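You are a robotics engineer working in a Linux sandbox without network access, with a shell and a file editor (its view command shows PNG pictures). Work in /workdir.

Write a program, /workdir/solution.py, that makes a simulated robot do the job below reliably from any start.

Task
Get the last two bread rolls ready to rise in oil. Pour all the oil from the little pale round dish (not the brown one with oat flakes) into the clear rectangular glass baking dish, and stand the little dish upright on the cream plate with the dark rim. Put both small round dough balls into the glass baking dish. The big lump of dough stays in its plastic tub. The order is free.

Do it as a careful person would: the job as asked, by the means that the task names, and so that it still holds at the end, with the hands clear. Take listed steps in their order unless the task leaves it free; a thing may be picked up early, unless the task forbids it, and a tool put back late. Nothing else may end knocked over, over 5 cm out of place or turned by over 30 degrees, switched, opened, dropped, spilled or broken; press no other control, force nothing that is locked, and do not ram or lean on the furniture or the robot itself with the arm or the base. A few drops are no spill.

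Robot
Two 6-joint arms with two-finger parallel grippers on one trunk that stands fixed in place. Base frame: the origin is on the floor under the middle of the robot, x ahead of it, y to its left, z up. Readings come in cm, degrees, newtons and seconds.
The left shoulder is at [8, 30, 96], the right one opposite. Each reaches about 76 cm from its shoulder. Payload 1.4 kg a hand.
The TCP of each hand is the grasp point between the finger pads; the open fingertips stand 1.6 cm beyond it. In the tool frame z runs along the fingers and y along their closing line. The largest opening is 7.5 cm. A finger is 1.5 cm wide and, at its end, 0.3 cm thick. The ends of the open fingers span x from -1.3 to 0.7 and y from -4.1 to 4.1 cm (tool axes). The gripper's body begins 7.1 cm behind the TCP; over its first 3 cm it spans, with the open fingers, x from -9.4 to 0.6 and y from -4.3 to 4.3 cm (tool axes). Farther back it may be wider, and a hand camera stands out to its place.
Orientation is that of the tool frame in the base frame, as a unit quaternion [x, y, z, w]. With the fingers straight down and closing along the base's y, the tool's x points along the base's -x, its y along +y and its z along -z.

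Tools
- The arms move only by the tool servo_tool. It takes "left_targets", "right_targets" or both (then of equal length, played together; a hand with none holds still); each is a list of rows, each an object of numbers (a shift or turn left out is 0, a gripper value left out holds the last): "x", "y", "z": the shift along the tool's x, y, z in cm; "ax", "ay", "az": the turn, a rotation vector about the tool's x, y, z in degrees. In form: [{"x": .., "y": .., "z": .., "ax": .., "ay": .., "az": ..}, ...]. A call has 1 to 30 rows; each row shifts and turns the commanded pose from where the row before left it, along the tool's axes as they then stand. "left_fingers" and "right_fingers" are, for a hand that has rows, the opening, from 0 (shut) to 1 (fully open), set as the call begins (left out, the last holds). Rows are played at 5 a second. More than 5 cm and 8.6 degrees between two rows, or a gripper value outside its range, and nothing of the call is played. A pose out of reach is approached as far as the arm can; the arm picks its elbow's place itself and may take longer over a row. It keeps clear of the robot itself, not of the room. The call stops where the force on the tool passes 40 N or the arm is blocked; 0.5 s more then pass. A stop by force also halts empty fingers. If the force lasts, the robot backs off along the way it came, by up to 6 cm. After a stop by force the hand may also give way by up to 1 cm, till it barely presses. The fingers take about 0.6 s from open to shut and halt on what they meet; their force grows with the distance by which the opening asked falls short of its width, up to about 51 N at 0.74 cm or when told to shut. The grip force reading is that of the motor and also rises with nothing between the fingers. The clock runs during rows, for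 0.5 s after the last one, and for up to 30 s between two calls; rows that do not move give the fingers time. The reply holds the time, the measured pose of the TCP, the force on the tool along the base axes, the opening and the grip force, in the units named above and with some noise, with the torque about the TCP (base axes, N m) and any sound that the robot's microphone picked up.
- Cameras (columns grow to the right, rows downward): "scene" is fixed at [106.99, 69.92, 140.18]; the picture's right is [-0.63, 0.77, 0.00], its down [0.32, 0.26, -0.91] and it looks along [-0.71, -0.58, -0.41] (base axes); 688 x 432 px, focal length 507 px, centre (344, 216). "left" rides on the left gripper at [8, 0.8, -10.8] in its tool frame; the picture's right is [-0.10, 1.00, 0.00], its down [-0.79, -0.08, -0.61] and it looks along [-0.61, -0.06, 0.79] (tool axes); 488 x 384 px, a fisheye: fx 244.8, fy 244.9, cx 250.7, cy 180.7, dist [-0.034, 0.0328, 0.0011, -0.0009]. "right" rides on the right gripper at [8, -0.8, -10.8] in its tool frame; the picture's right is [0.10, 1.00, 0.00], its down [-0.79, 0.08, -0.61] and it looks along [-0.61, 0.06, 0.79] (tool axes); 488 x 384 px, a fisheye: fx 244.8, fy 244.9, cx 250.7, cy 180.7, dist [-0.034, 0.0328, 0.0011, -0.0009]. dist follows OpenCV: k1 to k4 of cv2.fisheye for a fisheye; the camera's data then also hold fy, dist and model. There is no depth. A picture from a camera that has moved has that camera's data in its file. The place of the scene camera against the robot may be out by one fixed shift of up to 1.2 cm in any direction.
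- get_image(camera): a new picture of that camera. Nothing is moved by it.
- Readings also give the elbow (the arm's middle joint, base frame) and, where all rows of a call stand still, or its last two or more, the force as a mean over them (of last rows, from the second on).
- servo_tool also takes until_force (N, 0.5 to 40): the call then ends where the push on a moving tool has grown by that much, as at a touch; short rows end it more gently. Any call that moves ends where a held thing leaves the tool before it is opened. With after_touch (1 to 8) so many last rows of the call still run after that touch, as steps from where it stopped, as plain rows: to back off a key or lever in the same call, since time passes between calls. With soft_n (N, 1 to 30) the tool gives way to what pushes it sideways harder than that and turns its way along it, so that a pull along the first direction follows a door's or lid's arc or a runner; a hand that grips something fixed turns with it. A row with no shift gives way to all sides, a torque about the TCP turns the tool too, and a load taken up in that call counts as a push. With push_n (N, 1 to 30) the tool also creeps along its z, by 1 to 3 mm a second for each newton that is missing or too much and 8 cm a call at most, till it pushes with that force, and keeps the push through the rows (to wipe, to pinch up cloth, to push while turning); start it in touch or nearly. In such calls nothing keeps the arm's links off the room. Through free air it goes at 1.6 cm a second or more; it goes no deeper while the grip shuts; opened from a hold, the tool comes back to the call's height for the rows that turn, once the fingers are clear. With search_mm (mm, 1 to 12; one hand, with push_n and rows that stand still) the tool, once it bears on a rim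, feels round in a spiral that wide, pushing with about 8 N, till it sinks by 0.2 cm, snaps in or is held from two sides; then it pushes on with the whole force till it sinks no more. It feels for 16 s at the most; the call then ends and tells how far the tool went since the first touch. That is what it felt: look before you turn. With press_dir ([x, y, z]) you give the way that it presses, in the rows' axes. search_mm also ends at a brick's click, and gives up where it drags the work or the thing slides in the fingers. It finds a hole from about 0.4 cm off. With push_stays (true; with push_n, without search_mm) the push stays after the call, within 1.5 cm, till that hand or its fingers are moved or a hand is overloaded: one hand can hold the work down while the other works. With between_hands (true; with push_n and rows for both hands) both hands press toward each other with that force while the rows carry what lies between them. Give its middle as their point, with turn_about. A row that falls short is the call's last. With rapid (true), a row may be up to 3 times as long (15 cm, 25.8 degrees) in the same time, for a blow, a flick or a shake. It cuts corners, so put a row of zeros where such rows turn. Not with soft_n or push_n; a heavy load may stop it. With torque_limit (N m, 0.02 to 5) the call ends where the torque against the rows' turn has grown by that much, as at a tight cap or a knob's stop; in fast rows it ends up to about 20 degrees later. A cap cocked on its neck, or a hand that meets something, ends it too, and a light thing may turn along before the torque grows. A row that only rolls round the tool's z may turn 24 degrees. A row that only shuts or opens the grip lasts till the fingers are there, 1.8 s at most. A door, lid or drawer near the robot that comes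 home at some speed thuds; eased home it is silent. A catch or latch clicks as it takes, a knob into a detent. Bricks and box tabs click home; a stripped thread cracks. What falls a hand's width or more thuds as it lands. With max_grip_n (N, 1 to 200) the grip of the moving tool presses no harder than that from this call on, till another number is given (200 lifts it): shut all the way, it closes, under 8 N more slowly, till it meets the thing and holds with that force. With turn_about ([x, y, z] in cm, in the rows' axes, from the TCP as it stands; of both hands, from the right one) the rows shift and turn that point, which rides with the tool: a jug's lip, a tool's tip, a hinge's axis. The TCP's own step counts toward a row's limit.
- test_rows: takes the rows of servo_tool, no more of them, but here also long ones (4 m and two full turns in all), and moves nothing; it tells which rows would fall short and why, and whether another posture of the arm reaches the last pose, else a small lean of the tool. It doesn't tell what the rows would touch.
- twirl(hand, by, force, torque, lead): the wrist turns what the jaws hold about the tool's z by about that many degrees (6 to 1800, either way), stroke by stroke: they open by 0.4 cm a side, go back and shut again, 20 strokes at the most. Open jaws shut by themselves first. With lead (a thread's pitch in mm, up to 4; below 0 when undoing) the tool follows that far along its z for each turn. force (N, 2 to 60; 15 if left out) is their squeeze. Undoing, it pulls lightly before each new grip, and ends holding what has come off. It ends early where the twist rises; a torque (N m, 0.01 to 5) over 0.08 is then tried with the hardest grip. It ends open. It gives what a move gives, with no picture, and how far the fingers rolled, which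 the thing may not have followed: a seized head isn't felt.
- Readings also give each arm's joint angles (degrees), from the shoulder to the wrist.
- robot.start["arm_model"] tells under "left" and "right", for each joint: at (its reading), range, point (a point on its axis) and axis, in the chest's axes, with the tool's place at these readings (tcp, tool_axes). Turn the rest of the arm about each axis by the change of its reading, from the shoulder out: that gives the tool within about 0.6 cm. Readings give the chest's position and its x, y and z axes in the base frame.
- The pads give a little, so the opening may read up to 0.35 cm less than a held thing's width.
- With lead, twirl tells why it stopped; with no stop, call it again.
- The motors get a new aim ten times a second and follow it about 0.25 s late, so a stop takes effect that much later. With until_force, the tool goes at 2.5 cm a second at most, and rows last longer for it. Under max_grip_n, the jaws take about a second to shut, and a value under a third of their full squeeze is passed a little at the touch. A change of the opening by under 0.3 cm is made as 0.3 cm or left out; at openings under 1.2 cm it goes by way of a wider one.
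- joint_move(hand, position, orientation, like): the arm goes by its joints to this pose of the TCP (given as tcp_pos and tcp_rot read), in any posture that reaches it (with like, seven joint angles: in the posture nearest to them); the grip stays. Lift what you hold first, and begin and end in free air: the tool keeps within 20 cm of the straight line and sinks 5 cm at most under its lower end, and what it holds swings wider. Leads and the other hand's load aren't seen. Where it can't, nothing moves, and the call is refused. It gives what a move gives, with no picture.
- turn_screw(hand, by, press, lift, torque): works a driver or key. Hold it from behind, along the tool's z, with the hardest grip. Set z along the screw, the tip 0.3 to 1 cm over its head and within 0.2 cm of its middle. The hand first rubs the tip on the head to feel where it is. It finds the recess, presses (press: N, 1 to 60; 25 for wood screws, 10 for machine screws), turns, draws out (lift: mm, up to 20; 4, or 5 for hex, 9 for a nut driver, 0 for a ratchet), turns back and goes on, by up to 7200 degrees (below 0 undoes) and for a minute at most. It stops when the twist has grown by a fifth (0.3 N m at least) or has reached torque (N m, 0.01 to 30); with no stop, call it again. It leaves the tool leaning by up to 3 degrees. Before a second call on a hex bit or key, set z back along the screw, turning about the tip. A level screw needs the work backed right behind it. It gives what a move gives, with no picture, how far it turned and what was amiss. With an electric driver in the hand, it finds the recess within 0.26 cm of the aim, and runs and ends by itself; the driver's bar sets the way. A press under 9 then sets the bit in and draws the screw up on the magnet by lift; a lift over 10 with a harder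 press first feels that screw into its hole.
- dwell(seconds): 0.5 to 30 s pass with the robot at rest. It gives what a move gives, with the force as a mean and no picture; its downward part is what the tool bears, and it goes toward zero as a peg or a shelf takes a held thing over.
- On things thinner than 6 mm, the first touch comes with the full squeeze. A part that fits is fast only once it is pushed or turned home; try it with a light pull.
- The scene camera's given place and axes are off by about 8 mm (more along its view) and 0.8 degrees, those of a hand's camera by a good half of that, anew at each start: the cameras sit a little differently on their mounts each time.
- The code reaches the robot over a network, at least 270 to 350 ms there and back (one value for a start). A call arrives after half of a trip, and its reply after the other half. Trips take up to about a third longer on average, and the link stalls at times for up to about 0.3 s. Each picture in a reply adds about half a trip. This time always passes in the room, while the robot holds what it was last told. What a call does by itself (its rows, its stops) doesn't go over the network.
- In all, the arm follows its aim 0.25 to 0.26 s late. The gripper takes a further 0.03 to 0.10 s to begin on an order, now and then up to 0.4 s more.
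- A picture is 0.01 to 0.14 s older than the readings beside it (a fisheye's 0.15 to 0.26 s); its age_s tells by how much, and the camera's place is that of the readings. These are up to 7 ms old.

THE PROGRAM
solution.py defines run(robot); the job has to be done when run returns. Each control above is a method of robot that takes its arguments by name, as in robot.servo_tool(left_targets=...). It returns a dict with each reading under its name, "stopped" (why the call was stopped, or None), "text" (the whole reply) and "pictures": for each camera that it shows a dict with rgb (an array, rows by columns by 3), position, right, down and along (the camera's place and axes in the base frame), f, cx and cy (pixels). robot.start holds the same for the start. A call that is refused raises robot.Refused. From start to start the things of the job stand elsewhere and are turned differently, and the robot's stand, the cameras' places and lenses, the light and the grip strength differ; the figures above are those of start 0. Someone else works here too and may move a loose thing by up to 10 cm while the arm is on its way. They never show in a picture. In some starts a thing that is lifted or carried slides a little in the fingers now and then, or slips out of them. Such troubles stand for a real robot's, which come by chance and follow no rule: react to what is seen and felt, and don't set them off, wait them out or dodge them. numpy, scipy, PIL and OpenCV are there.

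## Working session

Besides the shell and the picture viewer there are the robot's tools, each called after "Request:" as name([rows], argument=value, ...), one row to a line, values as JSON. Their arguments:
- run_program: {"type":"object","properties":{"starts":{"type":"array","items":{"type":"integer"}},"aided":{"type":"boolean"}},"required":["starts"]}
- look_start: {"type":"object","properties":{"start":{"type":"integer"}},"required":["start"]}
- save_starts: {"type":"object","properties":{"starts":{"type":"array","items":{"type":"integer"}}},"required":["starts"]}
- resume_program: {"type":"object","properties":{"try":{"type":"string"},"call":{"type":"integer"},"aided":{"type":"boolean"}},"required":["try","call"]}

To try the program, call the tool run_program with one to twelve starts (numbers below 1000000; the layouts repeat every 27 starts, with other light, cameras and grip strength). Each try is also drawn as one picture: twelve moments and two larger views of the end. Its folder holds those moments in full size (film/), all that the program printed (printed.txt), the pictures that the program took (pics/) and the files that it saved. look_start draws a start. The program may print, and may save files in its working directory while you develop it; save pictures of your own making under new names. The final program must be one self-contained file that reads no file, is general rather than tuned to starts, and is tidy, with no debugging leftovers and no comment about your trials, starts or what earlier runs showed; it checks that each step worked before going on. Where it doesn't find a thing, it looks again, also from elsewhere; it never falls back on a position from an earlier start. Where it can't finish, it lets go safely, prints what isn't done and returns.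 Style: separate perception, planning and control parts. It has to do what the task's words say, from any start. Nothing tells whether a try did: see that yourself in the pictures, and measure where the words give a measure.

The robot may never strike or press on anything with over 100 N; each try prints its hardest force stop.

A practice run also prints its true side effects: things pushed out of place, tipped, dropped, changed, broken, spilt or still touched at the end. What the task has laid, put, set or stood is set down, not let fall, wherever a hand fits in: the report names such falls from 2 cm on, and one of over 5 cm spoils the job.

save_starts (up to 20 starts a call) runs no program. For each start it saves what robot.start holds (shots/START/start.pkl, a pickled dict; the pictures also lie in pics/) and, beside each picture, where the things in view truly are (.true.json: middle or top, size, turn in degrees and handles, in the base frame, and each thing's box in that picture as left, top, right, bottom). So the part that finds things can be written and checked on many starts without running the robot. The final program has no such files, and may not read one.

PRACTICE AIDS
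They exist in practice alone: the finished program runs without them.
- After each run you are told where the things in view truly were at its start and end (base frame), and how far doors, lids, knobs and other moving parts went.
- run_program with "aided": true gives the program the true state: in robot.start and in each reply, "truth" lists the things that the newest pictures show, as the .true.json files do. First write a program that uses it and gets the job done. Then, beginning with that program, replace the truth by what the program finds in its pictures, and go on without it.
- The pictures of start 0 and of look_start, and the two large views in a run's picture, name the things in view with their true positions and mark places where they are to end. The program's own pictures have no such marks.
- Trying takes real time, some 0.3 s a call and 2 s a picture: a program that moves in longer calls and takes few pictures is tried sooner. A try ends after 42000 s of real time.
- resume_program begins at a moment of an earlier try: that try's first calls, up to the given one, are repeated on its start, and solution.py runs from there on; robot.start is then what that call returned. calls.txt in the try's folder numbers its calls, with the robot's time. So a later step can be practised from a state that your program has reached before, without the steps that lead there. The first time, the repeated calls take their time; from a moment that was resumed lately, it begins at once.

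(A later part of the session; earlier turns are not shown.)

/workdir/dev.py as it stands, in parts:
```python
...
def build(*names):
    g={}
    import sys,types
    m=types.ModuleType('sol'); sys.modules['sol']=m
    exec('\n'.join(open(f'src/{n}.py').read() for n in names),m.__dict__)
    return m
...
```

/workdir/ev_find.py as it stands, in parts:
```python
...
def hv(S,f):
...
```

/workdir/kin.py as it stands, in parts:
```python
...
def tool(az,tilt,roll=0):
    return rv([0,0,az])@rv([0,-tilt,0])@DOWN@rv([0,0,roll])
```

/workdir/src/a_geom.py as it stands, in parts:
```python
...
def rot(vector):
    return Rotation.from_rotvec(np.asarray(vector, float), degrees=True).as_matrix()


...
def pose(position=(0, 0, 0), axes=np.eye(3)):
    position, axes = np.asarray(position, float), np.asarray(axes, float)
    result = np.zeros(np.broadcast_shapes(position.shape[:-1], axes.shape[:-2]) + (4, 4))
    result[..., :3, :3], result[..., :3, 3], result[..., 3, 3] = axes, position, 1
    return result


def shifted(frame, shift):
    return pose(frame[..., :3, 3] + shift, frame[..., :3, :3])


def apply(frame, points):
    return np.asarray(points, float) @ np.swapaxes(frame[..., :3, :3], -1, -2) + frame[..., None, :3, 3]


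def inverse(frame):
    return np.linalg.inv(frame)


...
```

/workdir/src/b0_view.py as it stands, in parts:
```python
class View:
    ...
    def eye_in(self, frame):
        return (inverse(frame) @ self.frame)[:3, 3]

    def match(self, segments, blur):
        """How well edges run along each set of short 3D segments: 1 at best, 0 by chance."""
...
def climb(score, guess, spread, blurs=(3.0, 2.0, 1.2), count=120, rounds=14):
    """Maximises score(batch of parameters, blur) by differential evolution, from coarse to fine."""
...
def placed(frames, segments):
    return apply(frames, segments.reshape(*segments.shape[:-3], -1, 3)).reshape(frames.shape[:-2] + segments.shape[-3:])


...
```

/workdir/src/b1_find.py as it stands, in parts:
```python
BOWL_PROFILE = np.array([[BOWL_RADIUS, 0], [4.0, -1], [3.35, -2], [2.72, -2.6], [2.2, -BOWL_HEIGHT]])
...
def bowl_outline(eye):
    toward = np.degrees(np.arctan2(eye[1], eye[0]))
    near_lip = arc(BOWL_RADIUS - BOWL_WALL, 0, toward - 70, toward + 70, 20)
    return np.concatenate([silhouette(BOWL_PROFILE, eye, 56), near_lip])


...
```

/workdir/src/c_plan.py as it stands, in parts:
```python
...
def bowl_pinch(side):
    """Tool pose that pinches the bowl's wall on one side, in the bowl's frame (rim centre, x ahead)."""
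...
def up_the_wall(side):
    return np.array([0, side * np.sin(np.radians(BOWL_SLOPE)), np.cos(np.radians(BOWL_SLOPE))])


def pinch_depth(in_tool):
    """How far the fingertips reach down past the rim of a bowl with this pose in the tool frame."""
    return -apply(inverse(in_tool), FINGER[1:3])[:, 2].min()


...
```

View /workdir/v/a.png

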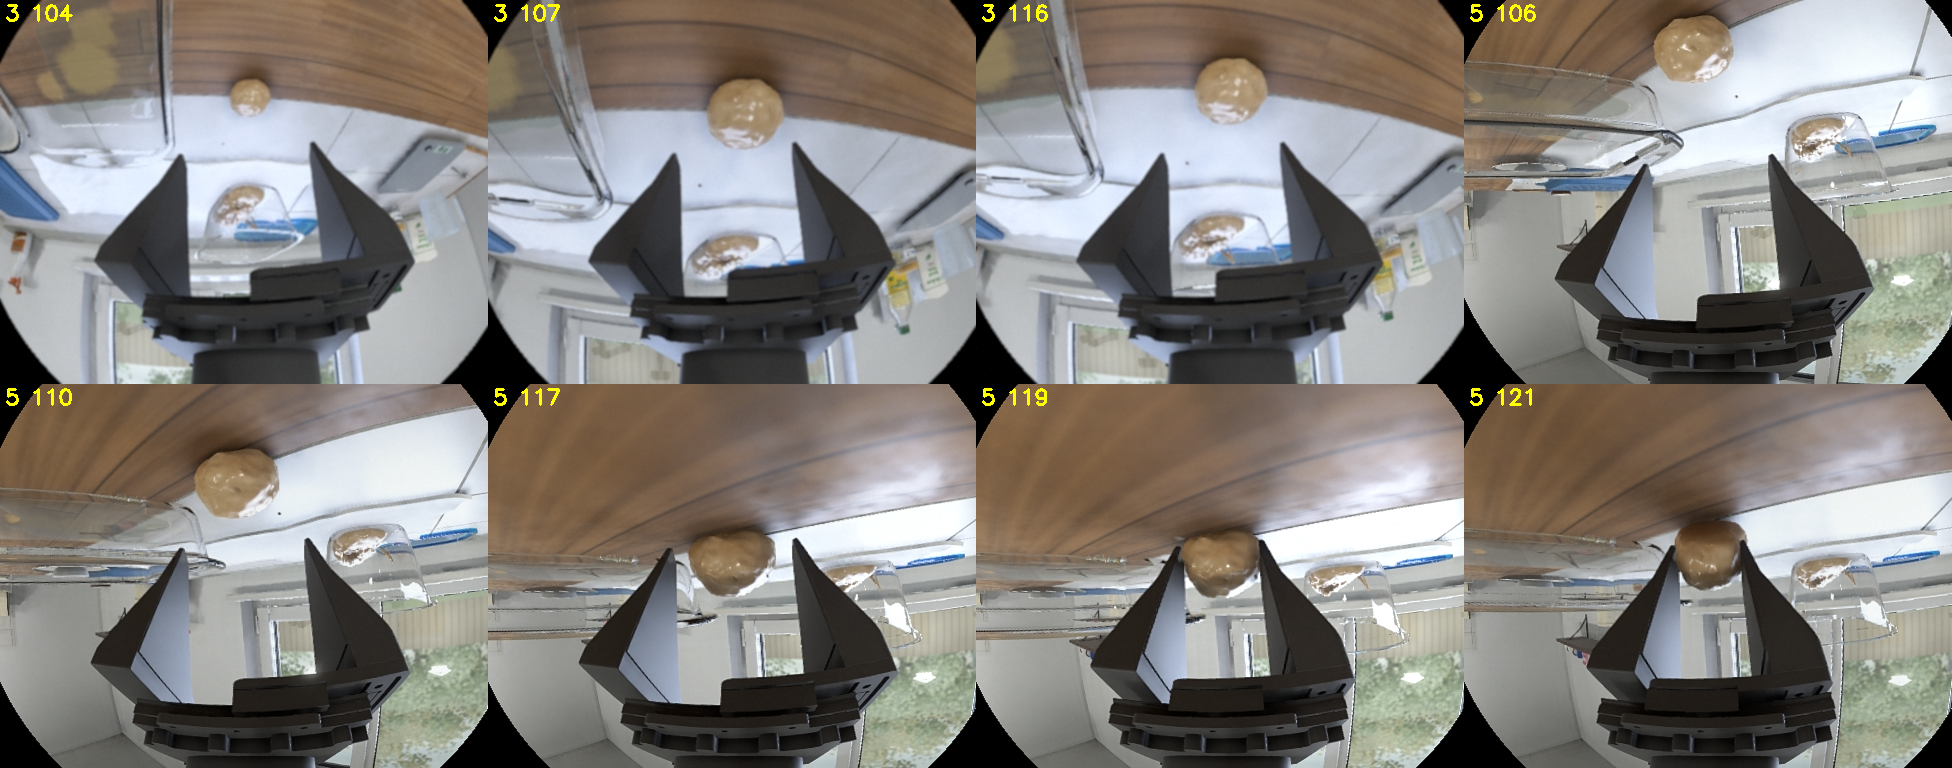

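View /workdir/v/b.png

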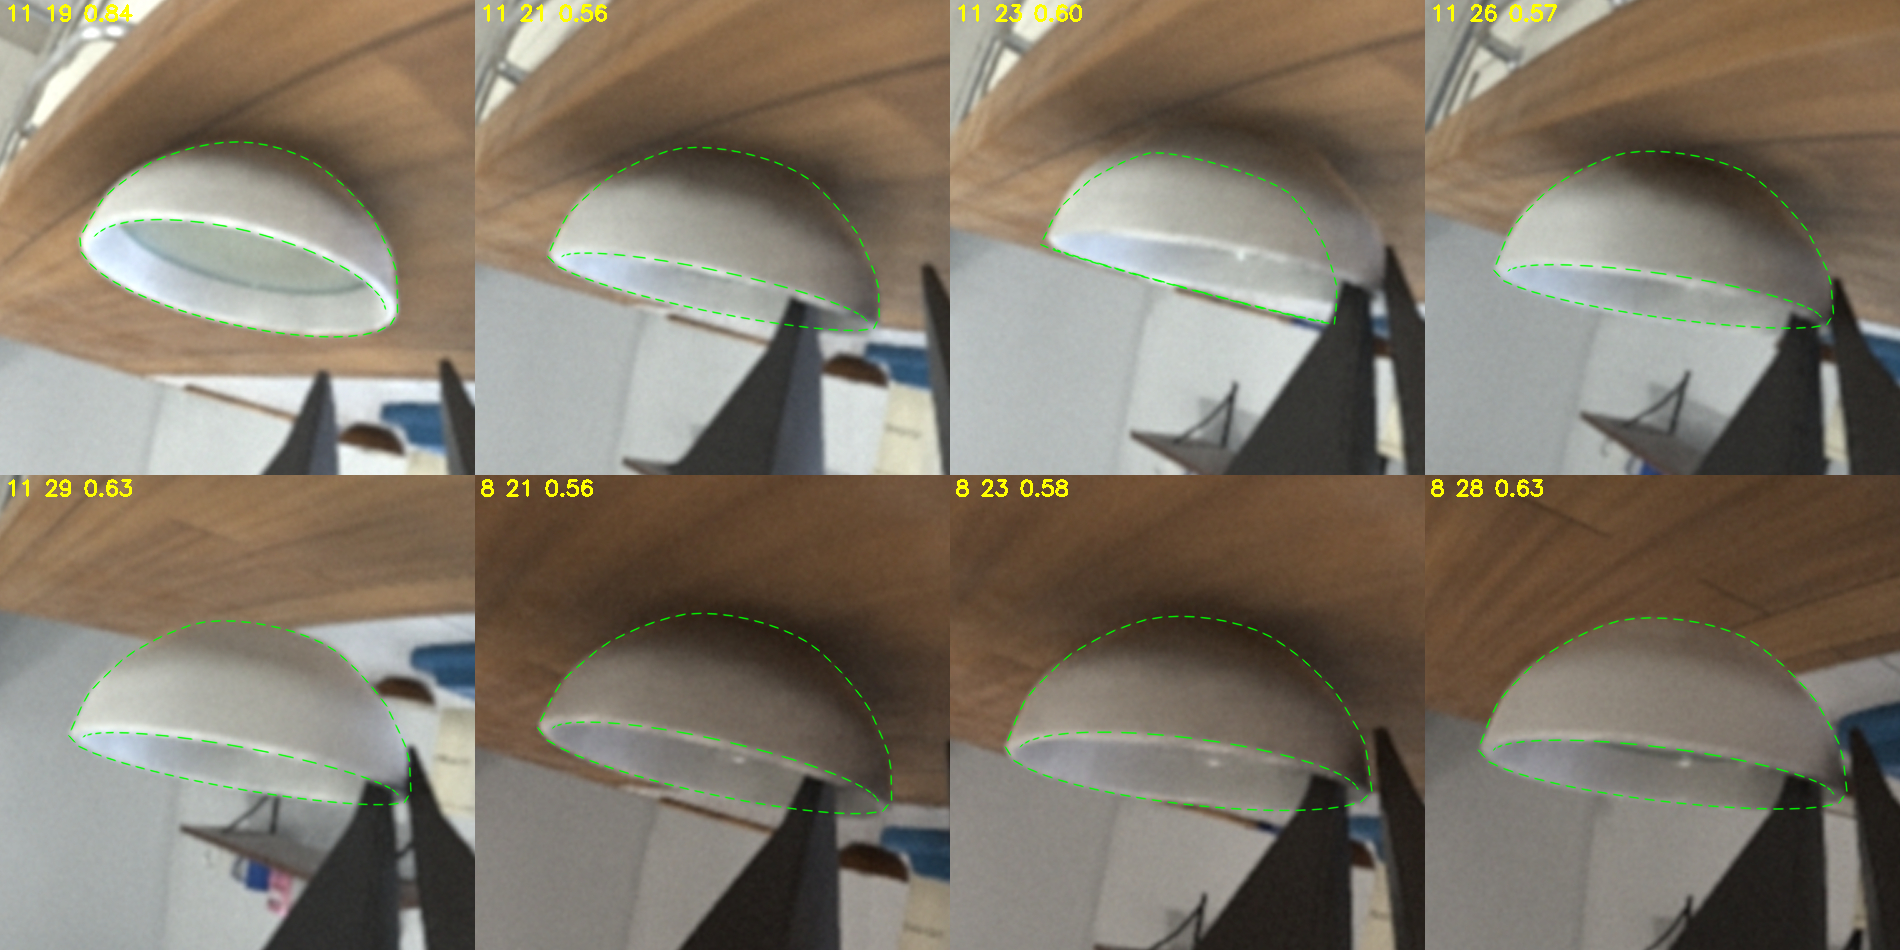

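```bash
cd /workdir && cat > t7.py <<'E'
from ev_find import *
P=build('a_geom','b0_view','b1_find','c_plan'); P.note=S.note
def desc(it):
    B=S.inverse(it); p=S.apply(B,[[-0.1,0,0.9]])[0]; r=np.hypot(*p[:2])
    wall=r-(np.interp(-p[2],-S.BOWL_PROFILE[:,1],S.BOWL_PROFILE[:,0])-0.15)
    side=np.sign(B[1,3]); n=np.array([*p[:2],0])/r; t=np.cross(S.UP,n)*-side
    y=B[:3,1]*side; z=B[:3,2]
    az=np.degrees(np.arcsin(y@t)); slope=np.degrees(np.arcsin(-y[2]))
    up=it[:3,2]; lean=np.degrees(np.arctan2(up[0],-up[2]))
    return np.array([wall,az,slope,lean,P.pinch_depth(it)])
def fit(V,g,pitch):
    def frames(v): return V.tool@S.pose(g[:3,3]+v[:,:3],S.rot(v[:,3:5]@g[:3,:2].T)@g[:3,:3])
    sl=np.array([.6,.6,.6,6,6.]); v=np.array([0,0,0,0,pitch])
    def score(v,b): return V.match(S.placed(frames(v),o),b)-0.003*np.square(v/sl).sum(1)
    for bl,sp in(((3.,2.),sl*[1,.4,1,1,.3]),((1.2,),sl/4)):
        o=S.bowl_outline(V.eye_in(frames(v[None])[0])); v,m=S.climb(score,v,sp,bl,60)
    return S.inverse(V.tool)@frames(v[None])[0],m
if __name__=='__main__':
  for run in sys.argv[1:]:
    print(run); k=0
    for f in frames(run,None,['left','right']):
        if not(f['tag'].endswith('watch_bowl') or f['tag']=='do_oil.pick_bowl'): continue
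        V=hv(S,f); side=1 if f['cam']=='left' else -1
        if run.endswith('t17'): side=-side if f['cam']=='left' else side
        near=f['tag']=='do_oil.pick_bowl' and k%2==0; k+=f['tag']=='do_oil.pick_bowl'
        best=[]
        for side in(1,-1):
          g=S.inverse(S.shifted(P.bowl_pinch(side),3*near*P.up_the_wall(side)))
          best.append([fit(V,g,p) for p in(-8,-4,0,4,8)])
        r=max(best,key=lambda r:max(x[1] for x in r)); b=max(r,key=lambda x:x[1])
        print('  %3d %-8s op %.2f tilt %3s  %.2f'%(f['i'],f['tag'][:8],f['read'][f['cam']+'_gripper_width'],f['T']['bowl'].get('tilt',0),b[1]),desc(b[0]).round(1),' '.join('%.0f:%.2f'%(desc(x[0])[3],x[1]) for x in r))
E
python t7.py 014_start22 013_start22 014_start5 013_start0 > /tmp/a.txt 2>&1 & python t7.py 014_start11 014_start8 014_start3 014_start17 > /tmp/b.txt 2>&1; wait; cat /tmp/a.txt /tmp/b.txt
```

```text
014_start22
   19 do_oil.p op 2.62 tilt   0  0.80 [  0.5   1.7  14.2 -44.   -1.9] -44:0.80 -44:0.80 -44:0.80 -44:0.80 -44:0.80
   21 do_oil.p op 2.62 tilt   0  0.61 [  0.1   8.5  17.4 -52.3   1.2] -44:0.60 -44:0.60 -52:0.61 -52:0.61 -52:0.60
   25 pick_bow op 0.88 tilt   1  0.56 [  0.5   3.   17.2 -45.5   1.8] -34:0.37 -45:0.53 -46:0.56 -46:0.56 -45:0.53
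   28 pick_bow op 0.88 tilt   8  0.66 [ -0.1  -6.1  18.6 -48.4   1.8] -48:0.66 -49:0.65 -49:0.65 -48:0.66 -49:0.65
   31 pick_bow op 0.88 tilt   3  0.66 [ -0.   -4.5  19.2 -49.3   1.8] -49:0.66 -47:0.65 -49:0.66 -49:0.66 -49:0.65
   34 pour.wat op 0.84 tilt   2  0.77 [  0.   -0.8  20.  -47.4   1.7] -44:0.71 -48:0.73 -47:0.77 -48:0.76 -50:0.67
   39 pour.wat op 0.84 tilt 112  0.71 [ -0.   -8.2  18.5 -43.5   1.9] -43:0.71 -43:0.71 -44:0.71 -50:0.68 -43:0.70
   41 stand_bo op 0.84 tilt   2  0.77 [  0.   -2.1  20.1 -46.8   1.7] -47:0.77 -47:0.76 -47:0.77 -47:0.76 -50:0.69
013_start22
   18 do_oil.p op 2.62 tilt   0  0.83 [  0.4   0.4  14.7 -45.3  -1.7] -45:0.83 -45:0.83 -45:0.83 -45:0.83 -45:0.83
   20 do_oil.p op 2.62 tilt   0  0.61 [  0.3  14.4  17.6 -53.1   1. ] -45:0.55 -44:0.54 -53:0.61 -53:0.61 -53:0.61
   24 pick_bow op 0.77 tilt   5  0.60 [  0.4   3.4  12.9 -54.7   1.5] -37:0.39 -37:0.39 -55:0.60 -55:0.59 -48:0.58
   27 pick_bow op 0.77 tilt   4  0.65 [ -0.   -7.1  11.4 -47.8   1.6] -48:0.65 -49:0.64 -49:0.64 -49:0.64 -49:0.64
   30 pick_bow op 0.77 tilt   4  0.65 [  0.   -2.5  12.1 -54.9   1.4] -51:0.63 -51:0.64 -55:0.65 -49:0.64 -55:0.65
   33 pour.wat op 0.77 tilt   2  0.72 [ -0.   -3.9  12.  -53.6   1.5] -29:0.38 -50:0.70 -50:0.71 -50:0.71 -54:0.72
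   38 pour.wat op 0.77 tilt 111  0.75 [ -0.   -2.7  12.2 -51.7   1.5] -51:0.75 -51:0.75 -51:0.75 -51:0.75 -52:0.75
   40 stand_bo op 0.24 tilt   4  0.75 [ -0.1  -0.8  15.5 -54.4   0.8] -34:0.43 -53:0.75 -54:0.75 -53:0.75 -54:0.75
014_start5
   19 do_oil.p op 2.62 tilt   0  0.80 [  0.4  -6.1  16.5 -45.9  -1.3] -46:0.79 -46:0.79 -46:0.80 -46:0.79 -46:0.80
   21 do_oil.p op 2.62 tilt   0  0.71 [ -0.2  -0.3  17.4 -48.6   1.2] -50:0.67 -51:0.67 -49:0.70 -49:0.71 -51:0.67
   24 pick_bow op 0.65 tilt   5  0.68 [ -0.   -3.2  12.6 -48.5   1.4] -46:0.63 -51:0.61 -49:0.68 -51:0.61 -46:0.63
   27 pick_bow op 0.65 tilt   4  0.75 [  0.   -3.8  12.6 -47.6   1.4] -47:0.75 -48:0.74 -48:0.75 -48:0.75 -45:0.69
   29 pick_bow op 0.65 tilt   3  0.79 [ -0.   -4.5  12.9 -46.9   1.4] -46:0.75 -47:0.79 -47:0.76 -47:0.78 -46:0.75
   32 pour.wat op 0.65 tilt   4  0.78 [  0.   -2.5  13.4 -47.5   1.4] -48:0.78 -46:0.72 -51:0.72 -47:0.78 -50:0.72
   37 pour.wat op 0.62 tilt 112  0.75 [ -0.1  -4.4  12.  -46.5   1.4] -45:0.72 -45:0.72 -51:0.66 -46:0.75 -45:0.70
   39 stand_bo op 0.25 tilt   6  0.79 [  0.    3.1  16.6 -48.3   0.8] -48:0.79 -46:0.68 -45:0.68 -49:0.78 -53:0.66
013_start0
   17 do_oil.p op 2.61 tilt   0  0.74 [  0.6  -1.1  16.7 -46.6  -1.1] -47:0.74 -45:0.74 -45:0.74 -45:0.74 -56:0.62
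   19 do_oil.p op 2.61 tilt   0  0.76 [  0.1  -1.4  16.6 -46.    1.5] -46:0.76 -49:0.74 -49:0.74 -49:0.74 -49:0.74
   21 pick_bow op 0.74 tilt   4  0.72 [  0.   -2.4  14.3 -48.    1.5] -49:0.71 -48:0.72 -48:0.72 -49:0.71 -49:0.71
   23 pick_bow op 0.74 tilt   1  0.79 [  0.   -0.8  14.5 -48.9   1.5] -49:0.79 -49:0.79 -49:0.79 -49:0.79 -49:0.79
   25 pick_bow op 0.74 tilt   1  0.75 [  0.   -2.4  14.1 -47.9   1.5] -48:0.75 -49:0.74 -49:0.74 -49:0.73 -49:0.74
   28 pour.wat op 0.74 tilt   2  0.77 [  0.   -0.2  14.2 -48.2   1.5] -49:0.76 -48:0.77 -48:0.77 -48:0.77 -49:0.76
   33 pour.wat op 0.70 tilt 113  0.74 [  0.    0.6  14.  -48.8   1.4] -49:0.74 -49:0.74 -49:0.74 -49:0.74 -50:0.72
   35 stand_bo op 0.70 tilt   2  0.77 [  0.    0.7  13.8 -48.5   1.4] -50:0.76 -48:0.77 -50:0.76 -48:0.77 -50:0.76
014_start11
   19 do_oil.p op 2.59 tilt   0  0.84 [  0.3  -1.1  14.9 -44.8  -1.5] -45:0.84 -45:0.84 -45:0.84 -45:0.84 -45:0.84
   21 do_oil.p op 2.59 tilt   0  0.56 [ -0.1   0.9  14.2 -45.3   1.1] -45:0.56 -45:0.56 -45:0.56 -45:0.56 -45:0.56
   23 pick_bow op 0.34 tilt   3  0.52 [ -0.1  -3.8  11.4 -45.9   0.9] -46:0.51 -46:0.52 -46:0.52 -46:0.52 -46:0.50
   26 pick_bow op 0.34 tilt   8  0.57 [ -0.1  -2.4  11.1 -46.8   0.9] -47:0.56 -47:0.56 -47:0.56 -47:0.56 -47:0.57
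   29 pick_bow op 0.34 tilt   9  0.64 [ -0.1  -5.1  13.  -46.1   1.1] -46:0.63 -46:0.63 -46:0.63 -46:0.63 -46:0.64
   59 do_oil.p op 2.64 tilt   0  0.84 [  0.5  -0.5  14.9 -45.2  -1.6] -45:0.83 -45:0.83 -45:0.84 -45:0.83 -45:0.83
   61 do_oil.p op 2.64 tilt   0  0.56 [ -0.2  -0.6  15.3 -46.    1.3] -46:0.56 -46:0.55 -46:0.55 -46:0.55 -46:0.54
   63 pick_bow op 0.66 tilt   5  0.57 [ -0.   -2.7   8.6 -43.    1.2] -43:0.56 -43:0.56 -44:0.56 -43:0.56 -43:0.57
   66 pick_bow op 0.66 tilt   1  0.61 [ -0.1  -5.1   9.8 -44.6   1.4] -45:0.61 -45:0.61 -45:0.61 -55:0.52 -45:0.61
   69 pick_bow op 0.66 tilt   1  0.67 [  0.1   3.1  11.6 -47.4   1.2] -45:0.67 -45:0.67 -45:0.67 -47:0.67 -45:0.67
   73 pour.wat op 0.66 tilt   2  0.63 [ -0.1  -5.6   9.9 -44.1   1.4] -44:0.63 -44:0.63 -44:0.63 -44:0.63 -44:0.63
   76 pour.wat op 0.65 tilt   2  0.73 [  0.4  10.2  12.1 -49.7   1.1] -45:0.72 -45:0.72 -45:0.71 -50:0.73 -45:0.69
   79 pour.wat op 0.65 tilt   3  0.67 [ -0.1  -4.2   9.8 -44.    1.4] -44:0.67 -44:0.67 -44:0.67 -44:0.67 -44:0.66
   84 pour.wat op 0.65 tilt 109  0.68 [ -0.2  -3.6   8.9 -44.5   1.3] -44:0.68 -44:0.68 -44:0.68 -44:0.68 -44:0.68
   86 stand_bo op 0.65 tilt   4  0.61 [ -0.1  -1.2   9.6 -45.3   1.3] -45:0.61 -45:0.61 -45:0.61 -45:0.61 -45:0.61
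014_start8
   19 do_oil.p op 2.62 tilt   0  0.83 [  0.9  -0.9  15.5 -45.5  -1.6] -46:0.83 -46:0.83 -45:0.83 -46:0.83 -46:0.83
   21 do_oil.p op 2.62 tilt   0  0.56 [  0.1  -0.5  14.4 -44.9   1.2] -45:0.56 -45:0.56 -45:0.56 -45:0.56 -56:0.45
   23 pick_bow op 0.70 tilt   6  0.58 [ -0.1  -2.6   8.3 -44.1   1.3] -44:0.58 -44:0.58 -44:0.58 -44:0.58 -46:0.55
   26 pick_bow op 0.70 tilt   1  0.63 [ -0.1  -3.7   9.2 -45.6   1.4] -46:0.62 -46:0.63 -46:0.62 -46:0.62 -56:0.57
   28 pick_bow op 0.70 tilt   1  0.63 [ -0.   -3.1   9.3 -45.5   1.4] -45:0.63 -46:0.63 -46:0.63 -46:0.63 -55:0.54
   58 do_oil.p op 2.58 tilt   0  0.84 [  0.7   0.1  15.4 -45.1  -1.4] -45:0.84 -45:0.83 -45:0.84 -45:0.84 -45:0.84
   60 do_oil.p op 2.58 tilt   0  0.56 [  0.3   7.7  16.4 -49.9   0.9] -45:0.51 -45:0.51 -45:0.51 -45:0.51 -50:0.56
   62 pick_bow op 0.42 tilt   2  0.54 [  1.5   3.1  18.3 -50.7   2.1] -42:0.49 -47:0.49 -47:0.49 -50:0.54 -51:0.54
   65 pick_bow op 0.42 tilt   7  0.55 [ -0.1  -3.6  13.3 -47.    1.1] -47:0.55 -47:0.55 -47:0.55 -47:0.55 -47:0.55
   67 pick_bow op 0.42 tilt   2  0.63 [ -0.1  -2.7  13.5 -46.7   1.1] -47:0.63 -47:0.63 -47:0.63 -47:0.63 -47:0.63
   71 pour.wat op 0.42 tilt   1  0.67 [ -0.2  -2.6  14.1 -46.7   1.1] -47:0.67 -47:0.67 -47:0.67 -47:0.67 -57:0.56
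   76 pour.wat op 0.40 tilt 113  0.66 [ -0.1  -3.7  13.8 -46.2   1.1] -46:0.66 -46:0.66 -46:0.66 -46:0.66 -46:0.66
   78 stand_bo op 0.40 tilt   1  0.67 [ -0.1  -2.1  14.  -46.7   1.1] -40:0.43 -47:0.67 -47:0.67 -47:0.67 -47:0.67
014_start3
   21 do_oil.p op 2.63 tilt   0  0.84 [  0.4  -6.6  15.7 -45.1  -1.7] -45:0.84 -45:0.84 -45:0.84 -45:0.84 -45:0.84
   25 do_oil.p op 2.63 tilt   0  0.58 [  0.2   5.7  15.6 -47.8   1.3] -44:0.54 -44:0.54 -44:0.54 -48:0.58 -45:0.54
   28 pick_bow op 0.34 tilt   2  0.55 [ -0.1  -4.2  13.1 -45.2   1.1] -45:0.54 -45:0.54 -45:0.54 -45:0.54 -45:0.55
   31 pick_bow op 0.34 tilt   1  0.57 [ -0.1  -3.8  13.1 -45.4   1. ] -45:0.57 -44:0.57 -44:0.57 -45:0.57 -44:0.57
   33 pick_bow op 0.34 tilt   1  0.66 [ -0.1  -3.4  13.6 -45.7   1. ] -46:0.66 -46:0.66 -46:0.66 -46:0.66 -46:0.66
   37 pour.wat op 0.33 tilt   1  0.66 [ -0.1  -3.   14.3 -45.6   1.1] -46:0.66 -46:0.66 -46:0.66 -46:0.66 -46:0.66
   42 pour.wat op 0.33 tilt 108  0.71 [ -0.2  -4.3  14.  -45.1   1.1] -45:0.71 -45:0.71 -45:0.71 -45:0.71 -45:0.65
   44 stand_bo op 0.33 tilt   1  0.65 [ -0.1  -2.   13.8 -45.6   1. ] -46:0.65 -45:0.65 -45:0.65 -46:0.65 -44:0.64
014_start17
   19 do_oil.p op 2.59 tilt   0  0.76 [  0.7  -5.9  15.1 -47.8  -1.3] -48:0.76 -48:0.76 -48:0.76 -48:0.76 -48:0.76
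   21 do_oil.p op 2.59 tilt   0  0.70 [ -0.   -1.   15.5 -51.1   1.2] -47:0.64 -47:0.64 -51:0.70 -51:0.70 -47:0.63
   24 pick_bow op 0.84 tilt   1  0.66 [ -0.   -6.1  16.6 -49.4   1.7] -36:0.37 -51:0.62 -49:0.66 -50:0.65 -51:0.62
   27 pick_bow op 0.84 tilt   2  0.76 [ -0.   -7.3  16.  -48.7   1.8] -49:0.76 -49:0.76 -49:0.76 -49:0.75 -51:0.68
   29 pick_bow op 0.84 tilt   1  0.75 [ -0.   -7.9  16.2 -48.6   1.8] -47:0.69 -49:0.74 -49:0.75 -49:0.74 -52:0.67
   32 pour.wat op 0.84 tilt   4  0.76 [ -0.   -7.3  16.5 -48.6   1.7] -35:0.36 -49:0.76 -49:0.76 -49:0.75 -52:0.66
   37 pour.wat op 0.84 tilt 114  0.71 [ -0.1  -7.6  16.3 -48.3   1.8] -51:0.66 -48:0.71 -48:0.71 -49:0.71 -51:0.63
   39 stand_bo op 0.84 tilt   3  0.76 [  0.   -6.   16.6 -49.2   1.7] -47:0.66 -49:0.76 -49:0.76 -49:0.76 -52:0.68
```

```bash
cd /workdir && ls && wc -l src/*.py && cat src/a_geom.py src/b0_view.py
```

```text
cam.py
data.py
dev.py
dg.sh
ed.py
ev_anchor.py
ev_ballheld.py
ev_close.py
ev_feat.py
ev_feat2.py
ev_find.py
ev_hand.py
ev_held.py
ev_mount2.py
ev_plan.py
ev_scene.py
exp_grip.py
exp_grip2.py
fit_bowl.py
fit_finger.py
fit_glass.py
kin.py
logv.py
mk.sh
mont.py
multi.py
old
pics
pv.py
rec.py
rs.py
runs
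shots
solution.py
src
start0
t1.py
t2.py
t3.py
t4.py
t5.py
t6.py
t7.py
tab.py
tags.py
v
  117 src/a_geom.py
  130 src/b0_view.py
  244 src/b1_find.py
  280 src/c_plan.py
   90 src/d_ctrl.py
  144 src/e_aided.py
  397 src/e_job.py
   30 src/z_dev.py
 1432 total
import itertools
from dataclasses import dataclass, field, replace

import cv2
import numpy as np
from scipy import ndimage, optimize
from scipy.spatial.transform import Rotation

WORKTOP = 90.0
BOWL_RADIUS, BOWL_HEIGHT, BOWL_WALL, BOWL_SLOPE = 4.2, 3.0, 0.3, 15.0
PLATE_RADIUS, PLATE_HEIGHT, PLATE_FLOOR = 8.9, 1.9, 0.4
GLASS_RIM, GLASS_CORNER, GLASS_HANDLE = np.array([16.3, 11.2]), 4.0, 19.7
GLASS_HEIGHT, GLASS_FLOOR = 5.5, 0.5
BALL_RADIUS, BALL_MIDDLE = 2.45, 1.75
FULL_OPENING = 7.5
UP = np.array([0.0, 0.0, 1.0])
HANDS = ("left", "right")
WORK_AREA = ((26.0, -40.0), (82.0, 64.0))


def rot(vector):
    return Rotation.from_rotvec(np.asarray(vector, float), degrees=True).as_matrix()


def rotvec(matrix):
    return Rotation.from_matrix(matrix).as_rotvec(degrees=True)


def pose(position=(0, 0, 0), axes=np.eye(3)):
    position, axes = np.asarray(position, float), np.asarray(axes, float)
    result = np.zeros(np.broadcast_shapes(position.shape[:-1], axes.shape[:-2]) + (4, 4))
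    result[..., :3, :3], result[..., :3, 3], result[..., 3, 3] = axes, position, 1
    return result


def shifted(frame, shift):
    return pose(frame[..., :3, 3] + shift, frame[..., :3, :3])


def apply(frame, points):
    return np.asarray(points, float) @ np.swapaxes(frame[..., :3, :3], -1, -2) + frame[..., None, :3, 3]


def inverse(frame):
    return np.linalg.inv(frame)


def unit(vector):
    return vector / np.linalg.norm(vector, axis=-1, keepdims=True)


def distance(a, b):
    return float(np.hypot(a[0] - b[0], a[1] - b[1]))


def around(place, reach):
    return np.asarray(place[:2]) - reach, np.asarray(place[:2]) + reach


def in_work_area(place):
    return bool(np.all((place[:2] > WORK_AREA[0]) & (place[:2] < WORK_AREA[1])))


def tool_pose(readings, hand):
    return pose(readings[hand + "_tcp_pos"], Rotation.from_quat(readings[hand + "_tcp_rot"]).as_matrix())


def grid(*axes):
    return np.array(list(itertools.product(*axes)), float)


def spin(degrees):
    return rot(np.multiply.outer(degrees, UP))


def tool_axes(heading, tilt, roll=0.0):
    """Fingers down, tilted toward the heading and rolled about themselves."""
    angles = np.stack(np.broadcast_arrays(heading, 180 - np.asarray(tilt, float), roll), -1)
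    return Rotation.from_euler("ZYZ", angles, degrees=True).as_matrix()


def rounded_box_distance(points, half, corner):
    q = np.abs(points) - (np.asarray(half) - corner)
    return np.linalg.norm(np.maximum(q, 0), axis=-1) + np.minimum(q.max(-1), 0) - corner


def glass_frame(glass):
    return pose([glass[0], glass[1], WORKTOP], rot([0, 0, glass[2]]))


def depth_in_glass(places, glass):
    """How far inside the glass dish's rim these places lie, seen from above."""
    local = (np.asarray(places)[..., :2] - glass[:2]) @ rot([0, 0, glass[2]])[:2, :2]
    return -rounded_box_distance(local, GLASS_RIM, GLASS_CORNER)


@dataclass
class World:
    """Where the things were last seen: x and y, and for the glass dish also its turn."""
    bowl: np.ndarray = None
    plate: np.ndarray = None
    glass: np.ndarray = None
    loose_balls: list = field(default_factory=list)
    laid_balls: list = field(default_factory=list)

    @property
    def balls(self):
        return self.loose_balls + [apply(glass_frame(self.glass), [place])[0] for place in self.laid_balls]

    def in_glass(self, place):
        return depth_in_glass(place, self.glass) > -1.0

    def add_laid_ball(self, place):
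        """Keeps a ball's place in the glass dish's own frame, as it moves with the dish."""
        local = apply(inverse(glass_frame(self.glass)), [[*place[:2], WORKTOP]])[0]
        if all(distance(other, local) > 4.5 for other in self.laid_balls):
            self.laid_balls.append(local)


class View:
    """One picture: its camera model, its colours and a map of its edges."""

    def __init__(self, picture):
        axes = np.column_stack([picture["right"], picture["down"], picture["along"]])
        self.frame = pose(picture["position"], rot(rotvec(axes)))
        self.focal = np.array([picture["f"], picture.get("fy", picture["f"])])
        self.centre = np.array([picture["cx"], picture["cy"]]) - 0.5
        self.fisheye = picture.get("dist")
        self.hand = self.tool = None
        self.rgb = picture["rgb"]
        self.lab = cv2.cvtColor(self.rgb.astype(np.float32) / 255, cv2.COLOR_RGB2Lab)
        self.white = np.median(self.lab[self.lab[..., 0] >= np.percentile(self.lab[..., 0], 70)], 0)
        self.edges, self.blurred = thin_edges(self.lab), {}

    def project(self, points):
        local = (points - self.frame[:3, 3]) @ self.frame[:3, :3]
        radius = np.hypot(local[..., 0], local[..., 1]) + 1e-9
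        if self.fisheye is None:
            scale = 1 / np.maximum(local[..., 2], 1e-3)
        else:
            angle = np.minimum(np.arctan2(radius, local[..., 2]), 1.6)
            scale = angle * np.polyval([*self.fisheye[::-1], 1], angle ** 2) / radius
        return local[..., :2] * scale[..., None] * self.focal + self.centre

    def eye_in(self, frame):
        return (inverse(frame) @ self.frame)[:3, 3]

    def match(self, segments, blur):
        """How well edges run along each set of short 3D segments: 1 at best, 0 by chance."""
        if blur not in self.blurred:
            edges = cv2.GaussianBlur(self.edges, None, blur) * np.float32(blur * np.sqrt(2 * np.pi))
            edges /= np.maximum(1, np.linalg.norm(edges, axis=-1, keepdims=True))
            self.blurred[blur] = np.dstack([edges, np.ones_like(edges[..., 0])])
        ends = self.project(segments)
        x, y = np.moveaxis(ends[..., 1, :] - ends[..., 0, :], -1, 0)
        cosine, sine, in_view = np.moveaxis(sample(self.blurred[blur], ends.mean(-2)), -1, 0)
        along = (cosine * (y * y - x * x) - sine * 2 * x * y) / (x * x + y * y + 1e-9)
        return along.mean(-1) / (0.4 + 0.6 * in_view.mean(-1))

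    def colours(self, points):
        """Lightness (1 is white), chroma and hue at these points, freed of the picture's colour cast."""
        lab = sample(self.lab, self.project(points))
        lightness = lab[:, 0] / self.white[0]
        a, b = np.median(lab[:, 1:] - np.outer(lightness, self.white[1:]), 0)
        return lightness, np.hypot(a, b), np.degrees(np.arctan2(b, a))


def sample(image, pixels):
    flat = pixels.reshape(-1, pixels.shape[-2], 2).astype(np.float32)
    parts = [cv2.remap(image, part, None, cv2.INTER_LINEAR) for part in np.array_split(flat, len(flat) // 30000 + 1)]
    return np.concatenate(parts).reshape(pixels.shape[:-1] + image.shape[2:])


def thin_edges(lab, faint=1.2):
    """One-pixel colour edges as doubled-angle vectors, nearly independent of contrast."""
    smooth = cv2.GaussianBlur(lab * np.float32([1, 1.5, 1.5]), None, 0.9)
    dx, dy = (cv2.Sobel(smooth, -1, *order, scale=1 / 8) for order in ((1, 0), (0, 1)))
    doubled = (dx * dx - dy * dy + 2j * dx * dy).sum(-1)
    strength, angle = np.sqrt(np.abs(doubled)), np.angle(doubled)
    pixels = np.dstack(np.meshgrid(np.arange(lab.shape[1]), np.arange(lab.shape[0])))
    step = np.dstack([np.cos(angle / 2), np.sin(angle / 2)])
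    crest = (strength >= sample(strength, pixels + step)) & (strength > sample(strength, pixels - step))
    weight = crest * strength ** 2 / (strength ** 2 + faint ** 2)
    return np.dstack([weight * np.cos(angle), weight * np.sin(angle)]).astype(np.float32)


def climb(score, guess, spread, blurs=(3.0, 2.0, 1.2), count=120, rounds=14):
    """Maximises score(batch of parameters, blur) by differential evolution, from coarse to fine."""
    random = np.random.default_rng(0)
    crowd = np.vstack([guess, guess + spread * random.standard_normal((count - 1, len(guess)))])
    for blur in blurs:
        values = score(crowd, blur)
        for _ in range(rounds):
            leaders = crowd[random.choice(np.argsort(-values)[:count // 6], count)]
            first, second = crowd[random.integers(count, size=(2, count))]
            trials = crowd + random.uniform(0.3, 0.9, (count, 1)) * (leaders - crowd + first - second)
            results = score(trials, blur)
            better = results > values
            crowd[better], values[better] = trials[better], results[better]
    return crowd[np.argmax(values)], float(values.max())


def segments_of(points):
    return np.stack([points[:-1], points[1:]], 1)


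def arc(radius, height, first=0.0, last=360.0, count=48):
    return segments_of(spin(np.linspace(first, last, count + 1)) @ np.array([radius, 0, height]))


def resampled(points, count, measure=None):
    steps = np.linalg.norm(np.diff(points if measure is None else measure, axis=0), axis=1)
    lengths = np.concatenate([[0], np.cumsum(steps)])
    wanted = np.linspace(0, lengths[-1], count + 1)
    return np.column_stack([np.interp(wanted, lengths, column) for column in points.T])


def placed(frames, segments):
    return apply(frames, segments.reshape(*segments.shape[:-3], -1, 3)).reshape(frames.shape[:-2] + segments.shape[-3:])


def silhouette(profile, eye, count):
    """Outline of a body of revolution with these (radius, height) rings, seen from the eye."""
    points = np.concatenate([spin(np.arange(0, 360, 4.0)) @ [radius, 0, z] for radius, z in resampled(profile, 12)])
    across = unit(np.cross(UP, eye))
    seen = unit(points - eye) @ np.column_stack([across, np.cross(unit(eye), across)])
    hull = cv2.convexHull(seen.astype(np.float32), returnPoints=False)[:, 0]
    hull = np.append(hull, hull[0])
    return segments_of(resampled(points[hull], count, seen[hull]))


FINGER = np.array([[-4.1, 0, -3.5], [-0.87, 0, 1.39], [0.6, 0, 1.38], [0.6, 0.26, 1.38],
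                   [0.44, 0.78, -0.91], [0.49, 2.2, -4.41], [0.9, 2.28, -6]])


def fit_mount(view, tool, opening):
    """Where the camera really sits on the hand, from the outline of its fingers."""
    legs = zip(FINGER, FINGER[1:], (10, 6, 2, 8, 10, 4))
    finger = np.concatenate([segments_of(np.linspace(a, b, count + 1)) for a, b, count in legs]) + [0, opening / 2, 0]
    outline = np.concatenate([finger, finger * [1, -1, 1]])

    def score(offsets, blur):
        frames = tool @ pose(offsets[:, :3], rot(offsets[:, 3:]))
        return view.match(placed(frames, outline), blur) - 0.016 * np.square(offsets).sum(1)

    offset, _ = climb(score, np.zeros(6), np.full(6, 0.5), (4.0, 2.0, 1.2))
    return inverse(tool @ pose(offset[:3], rot(offset[3:]))) @ view.frame
```

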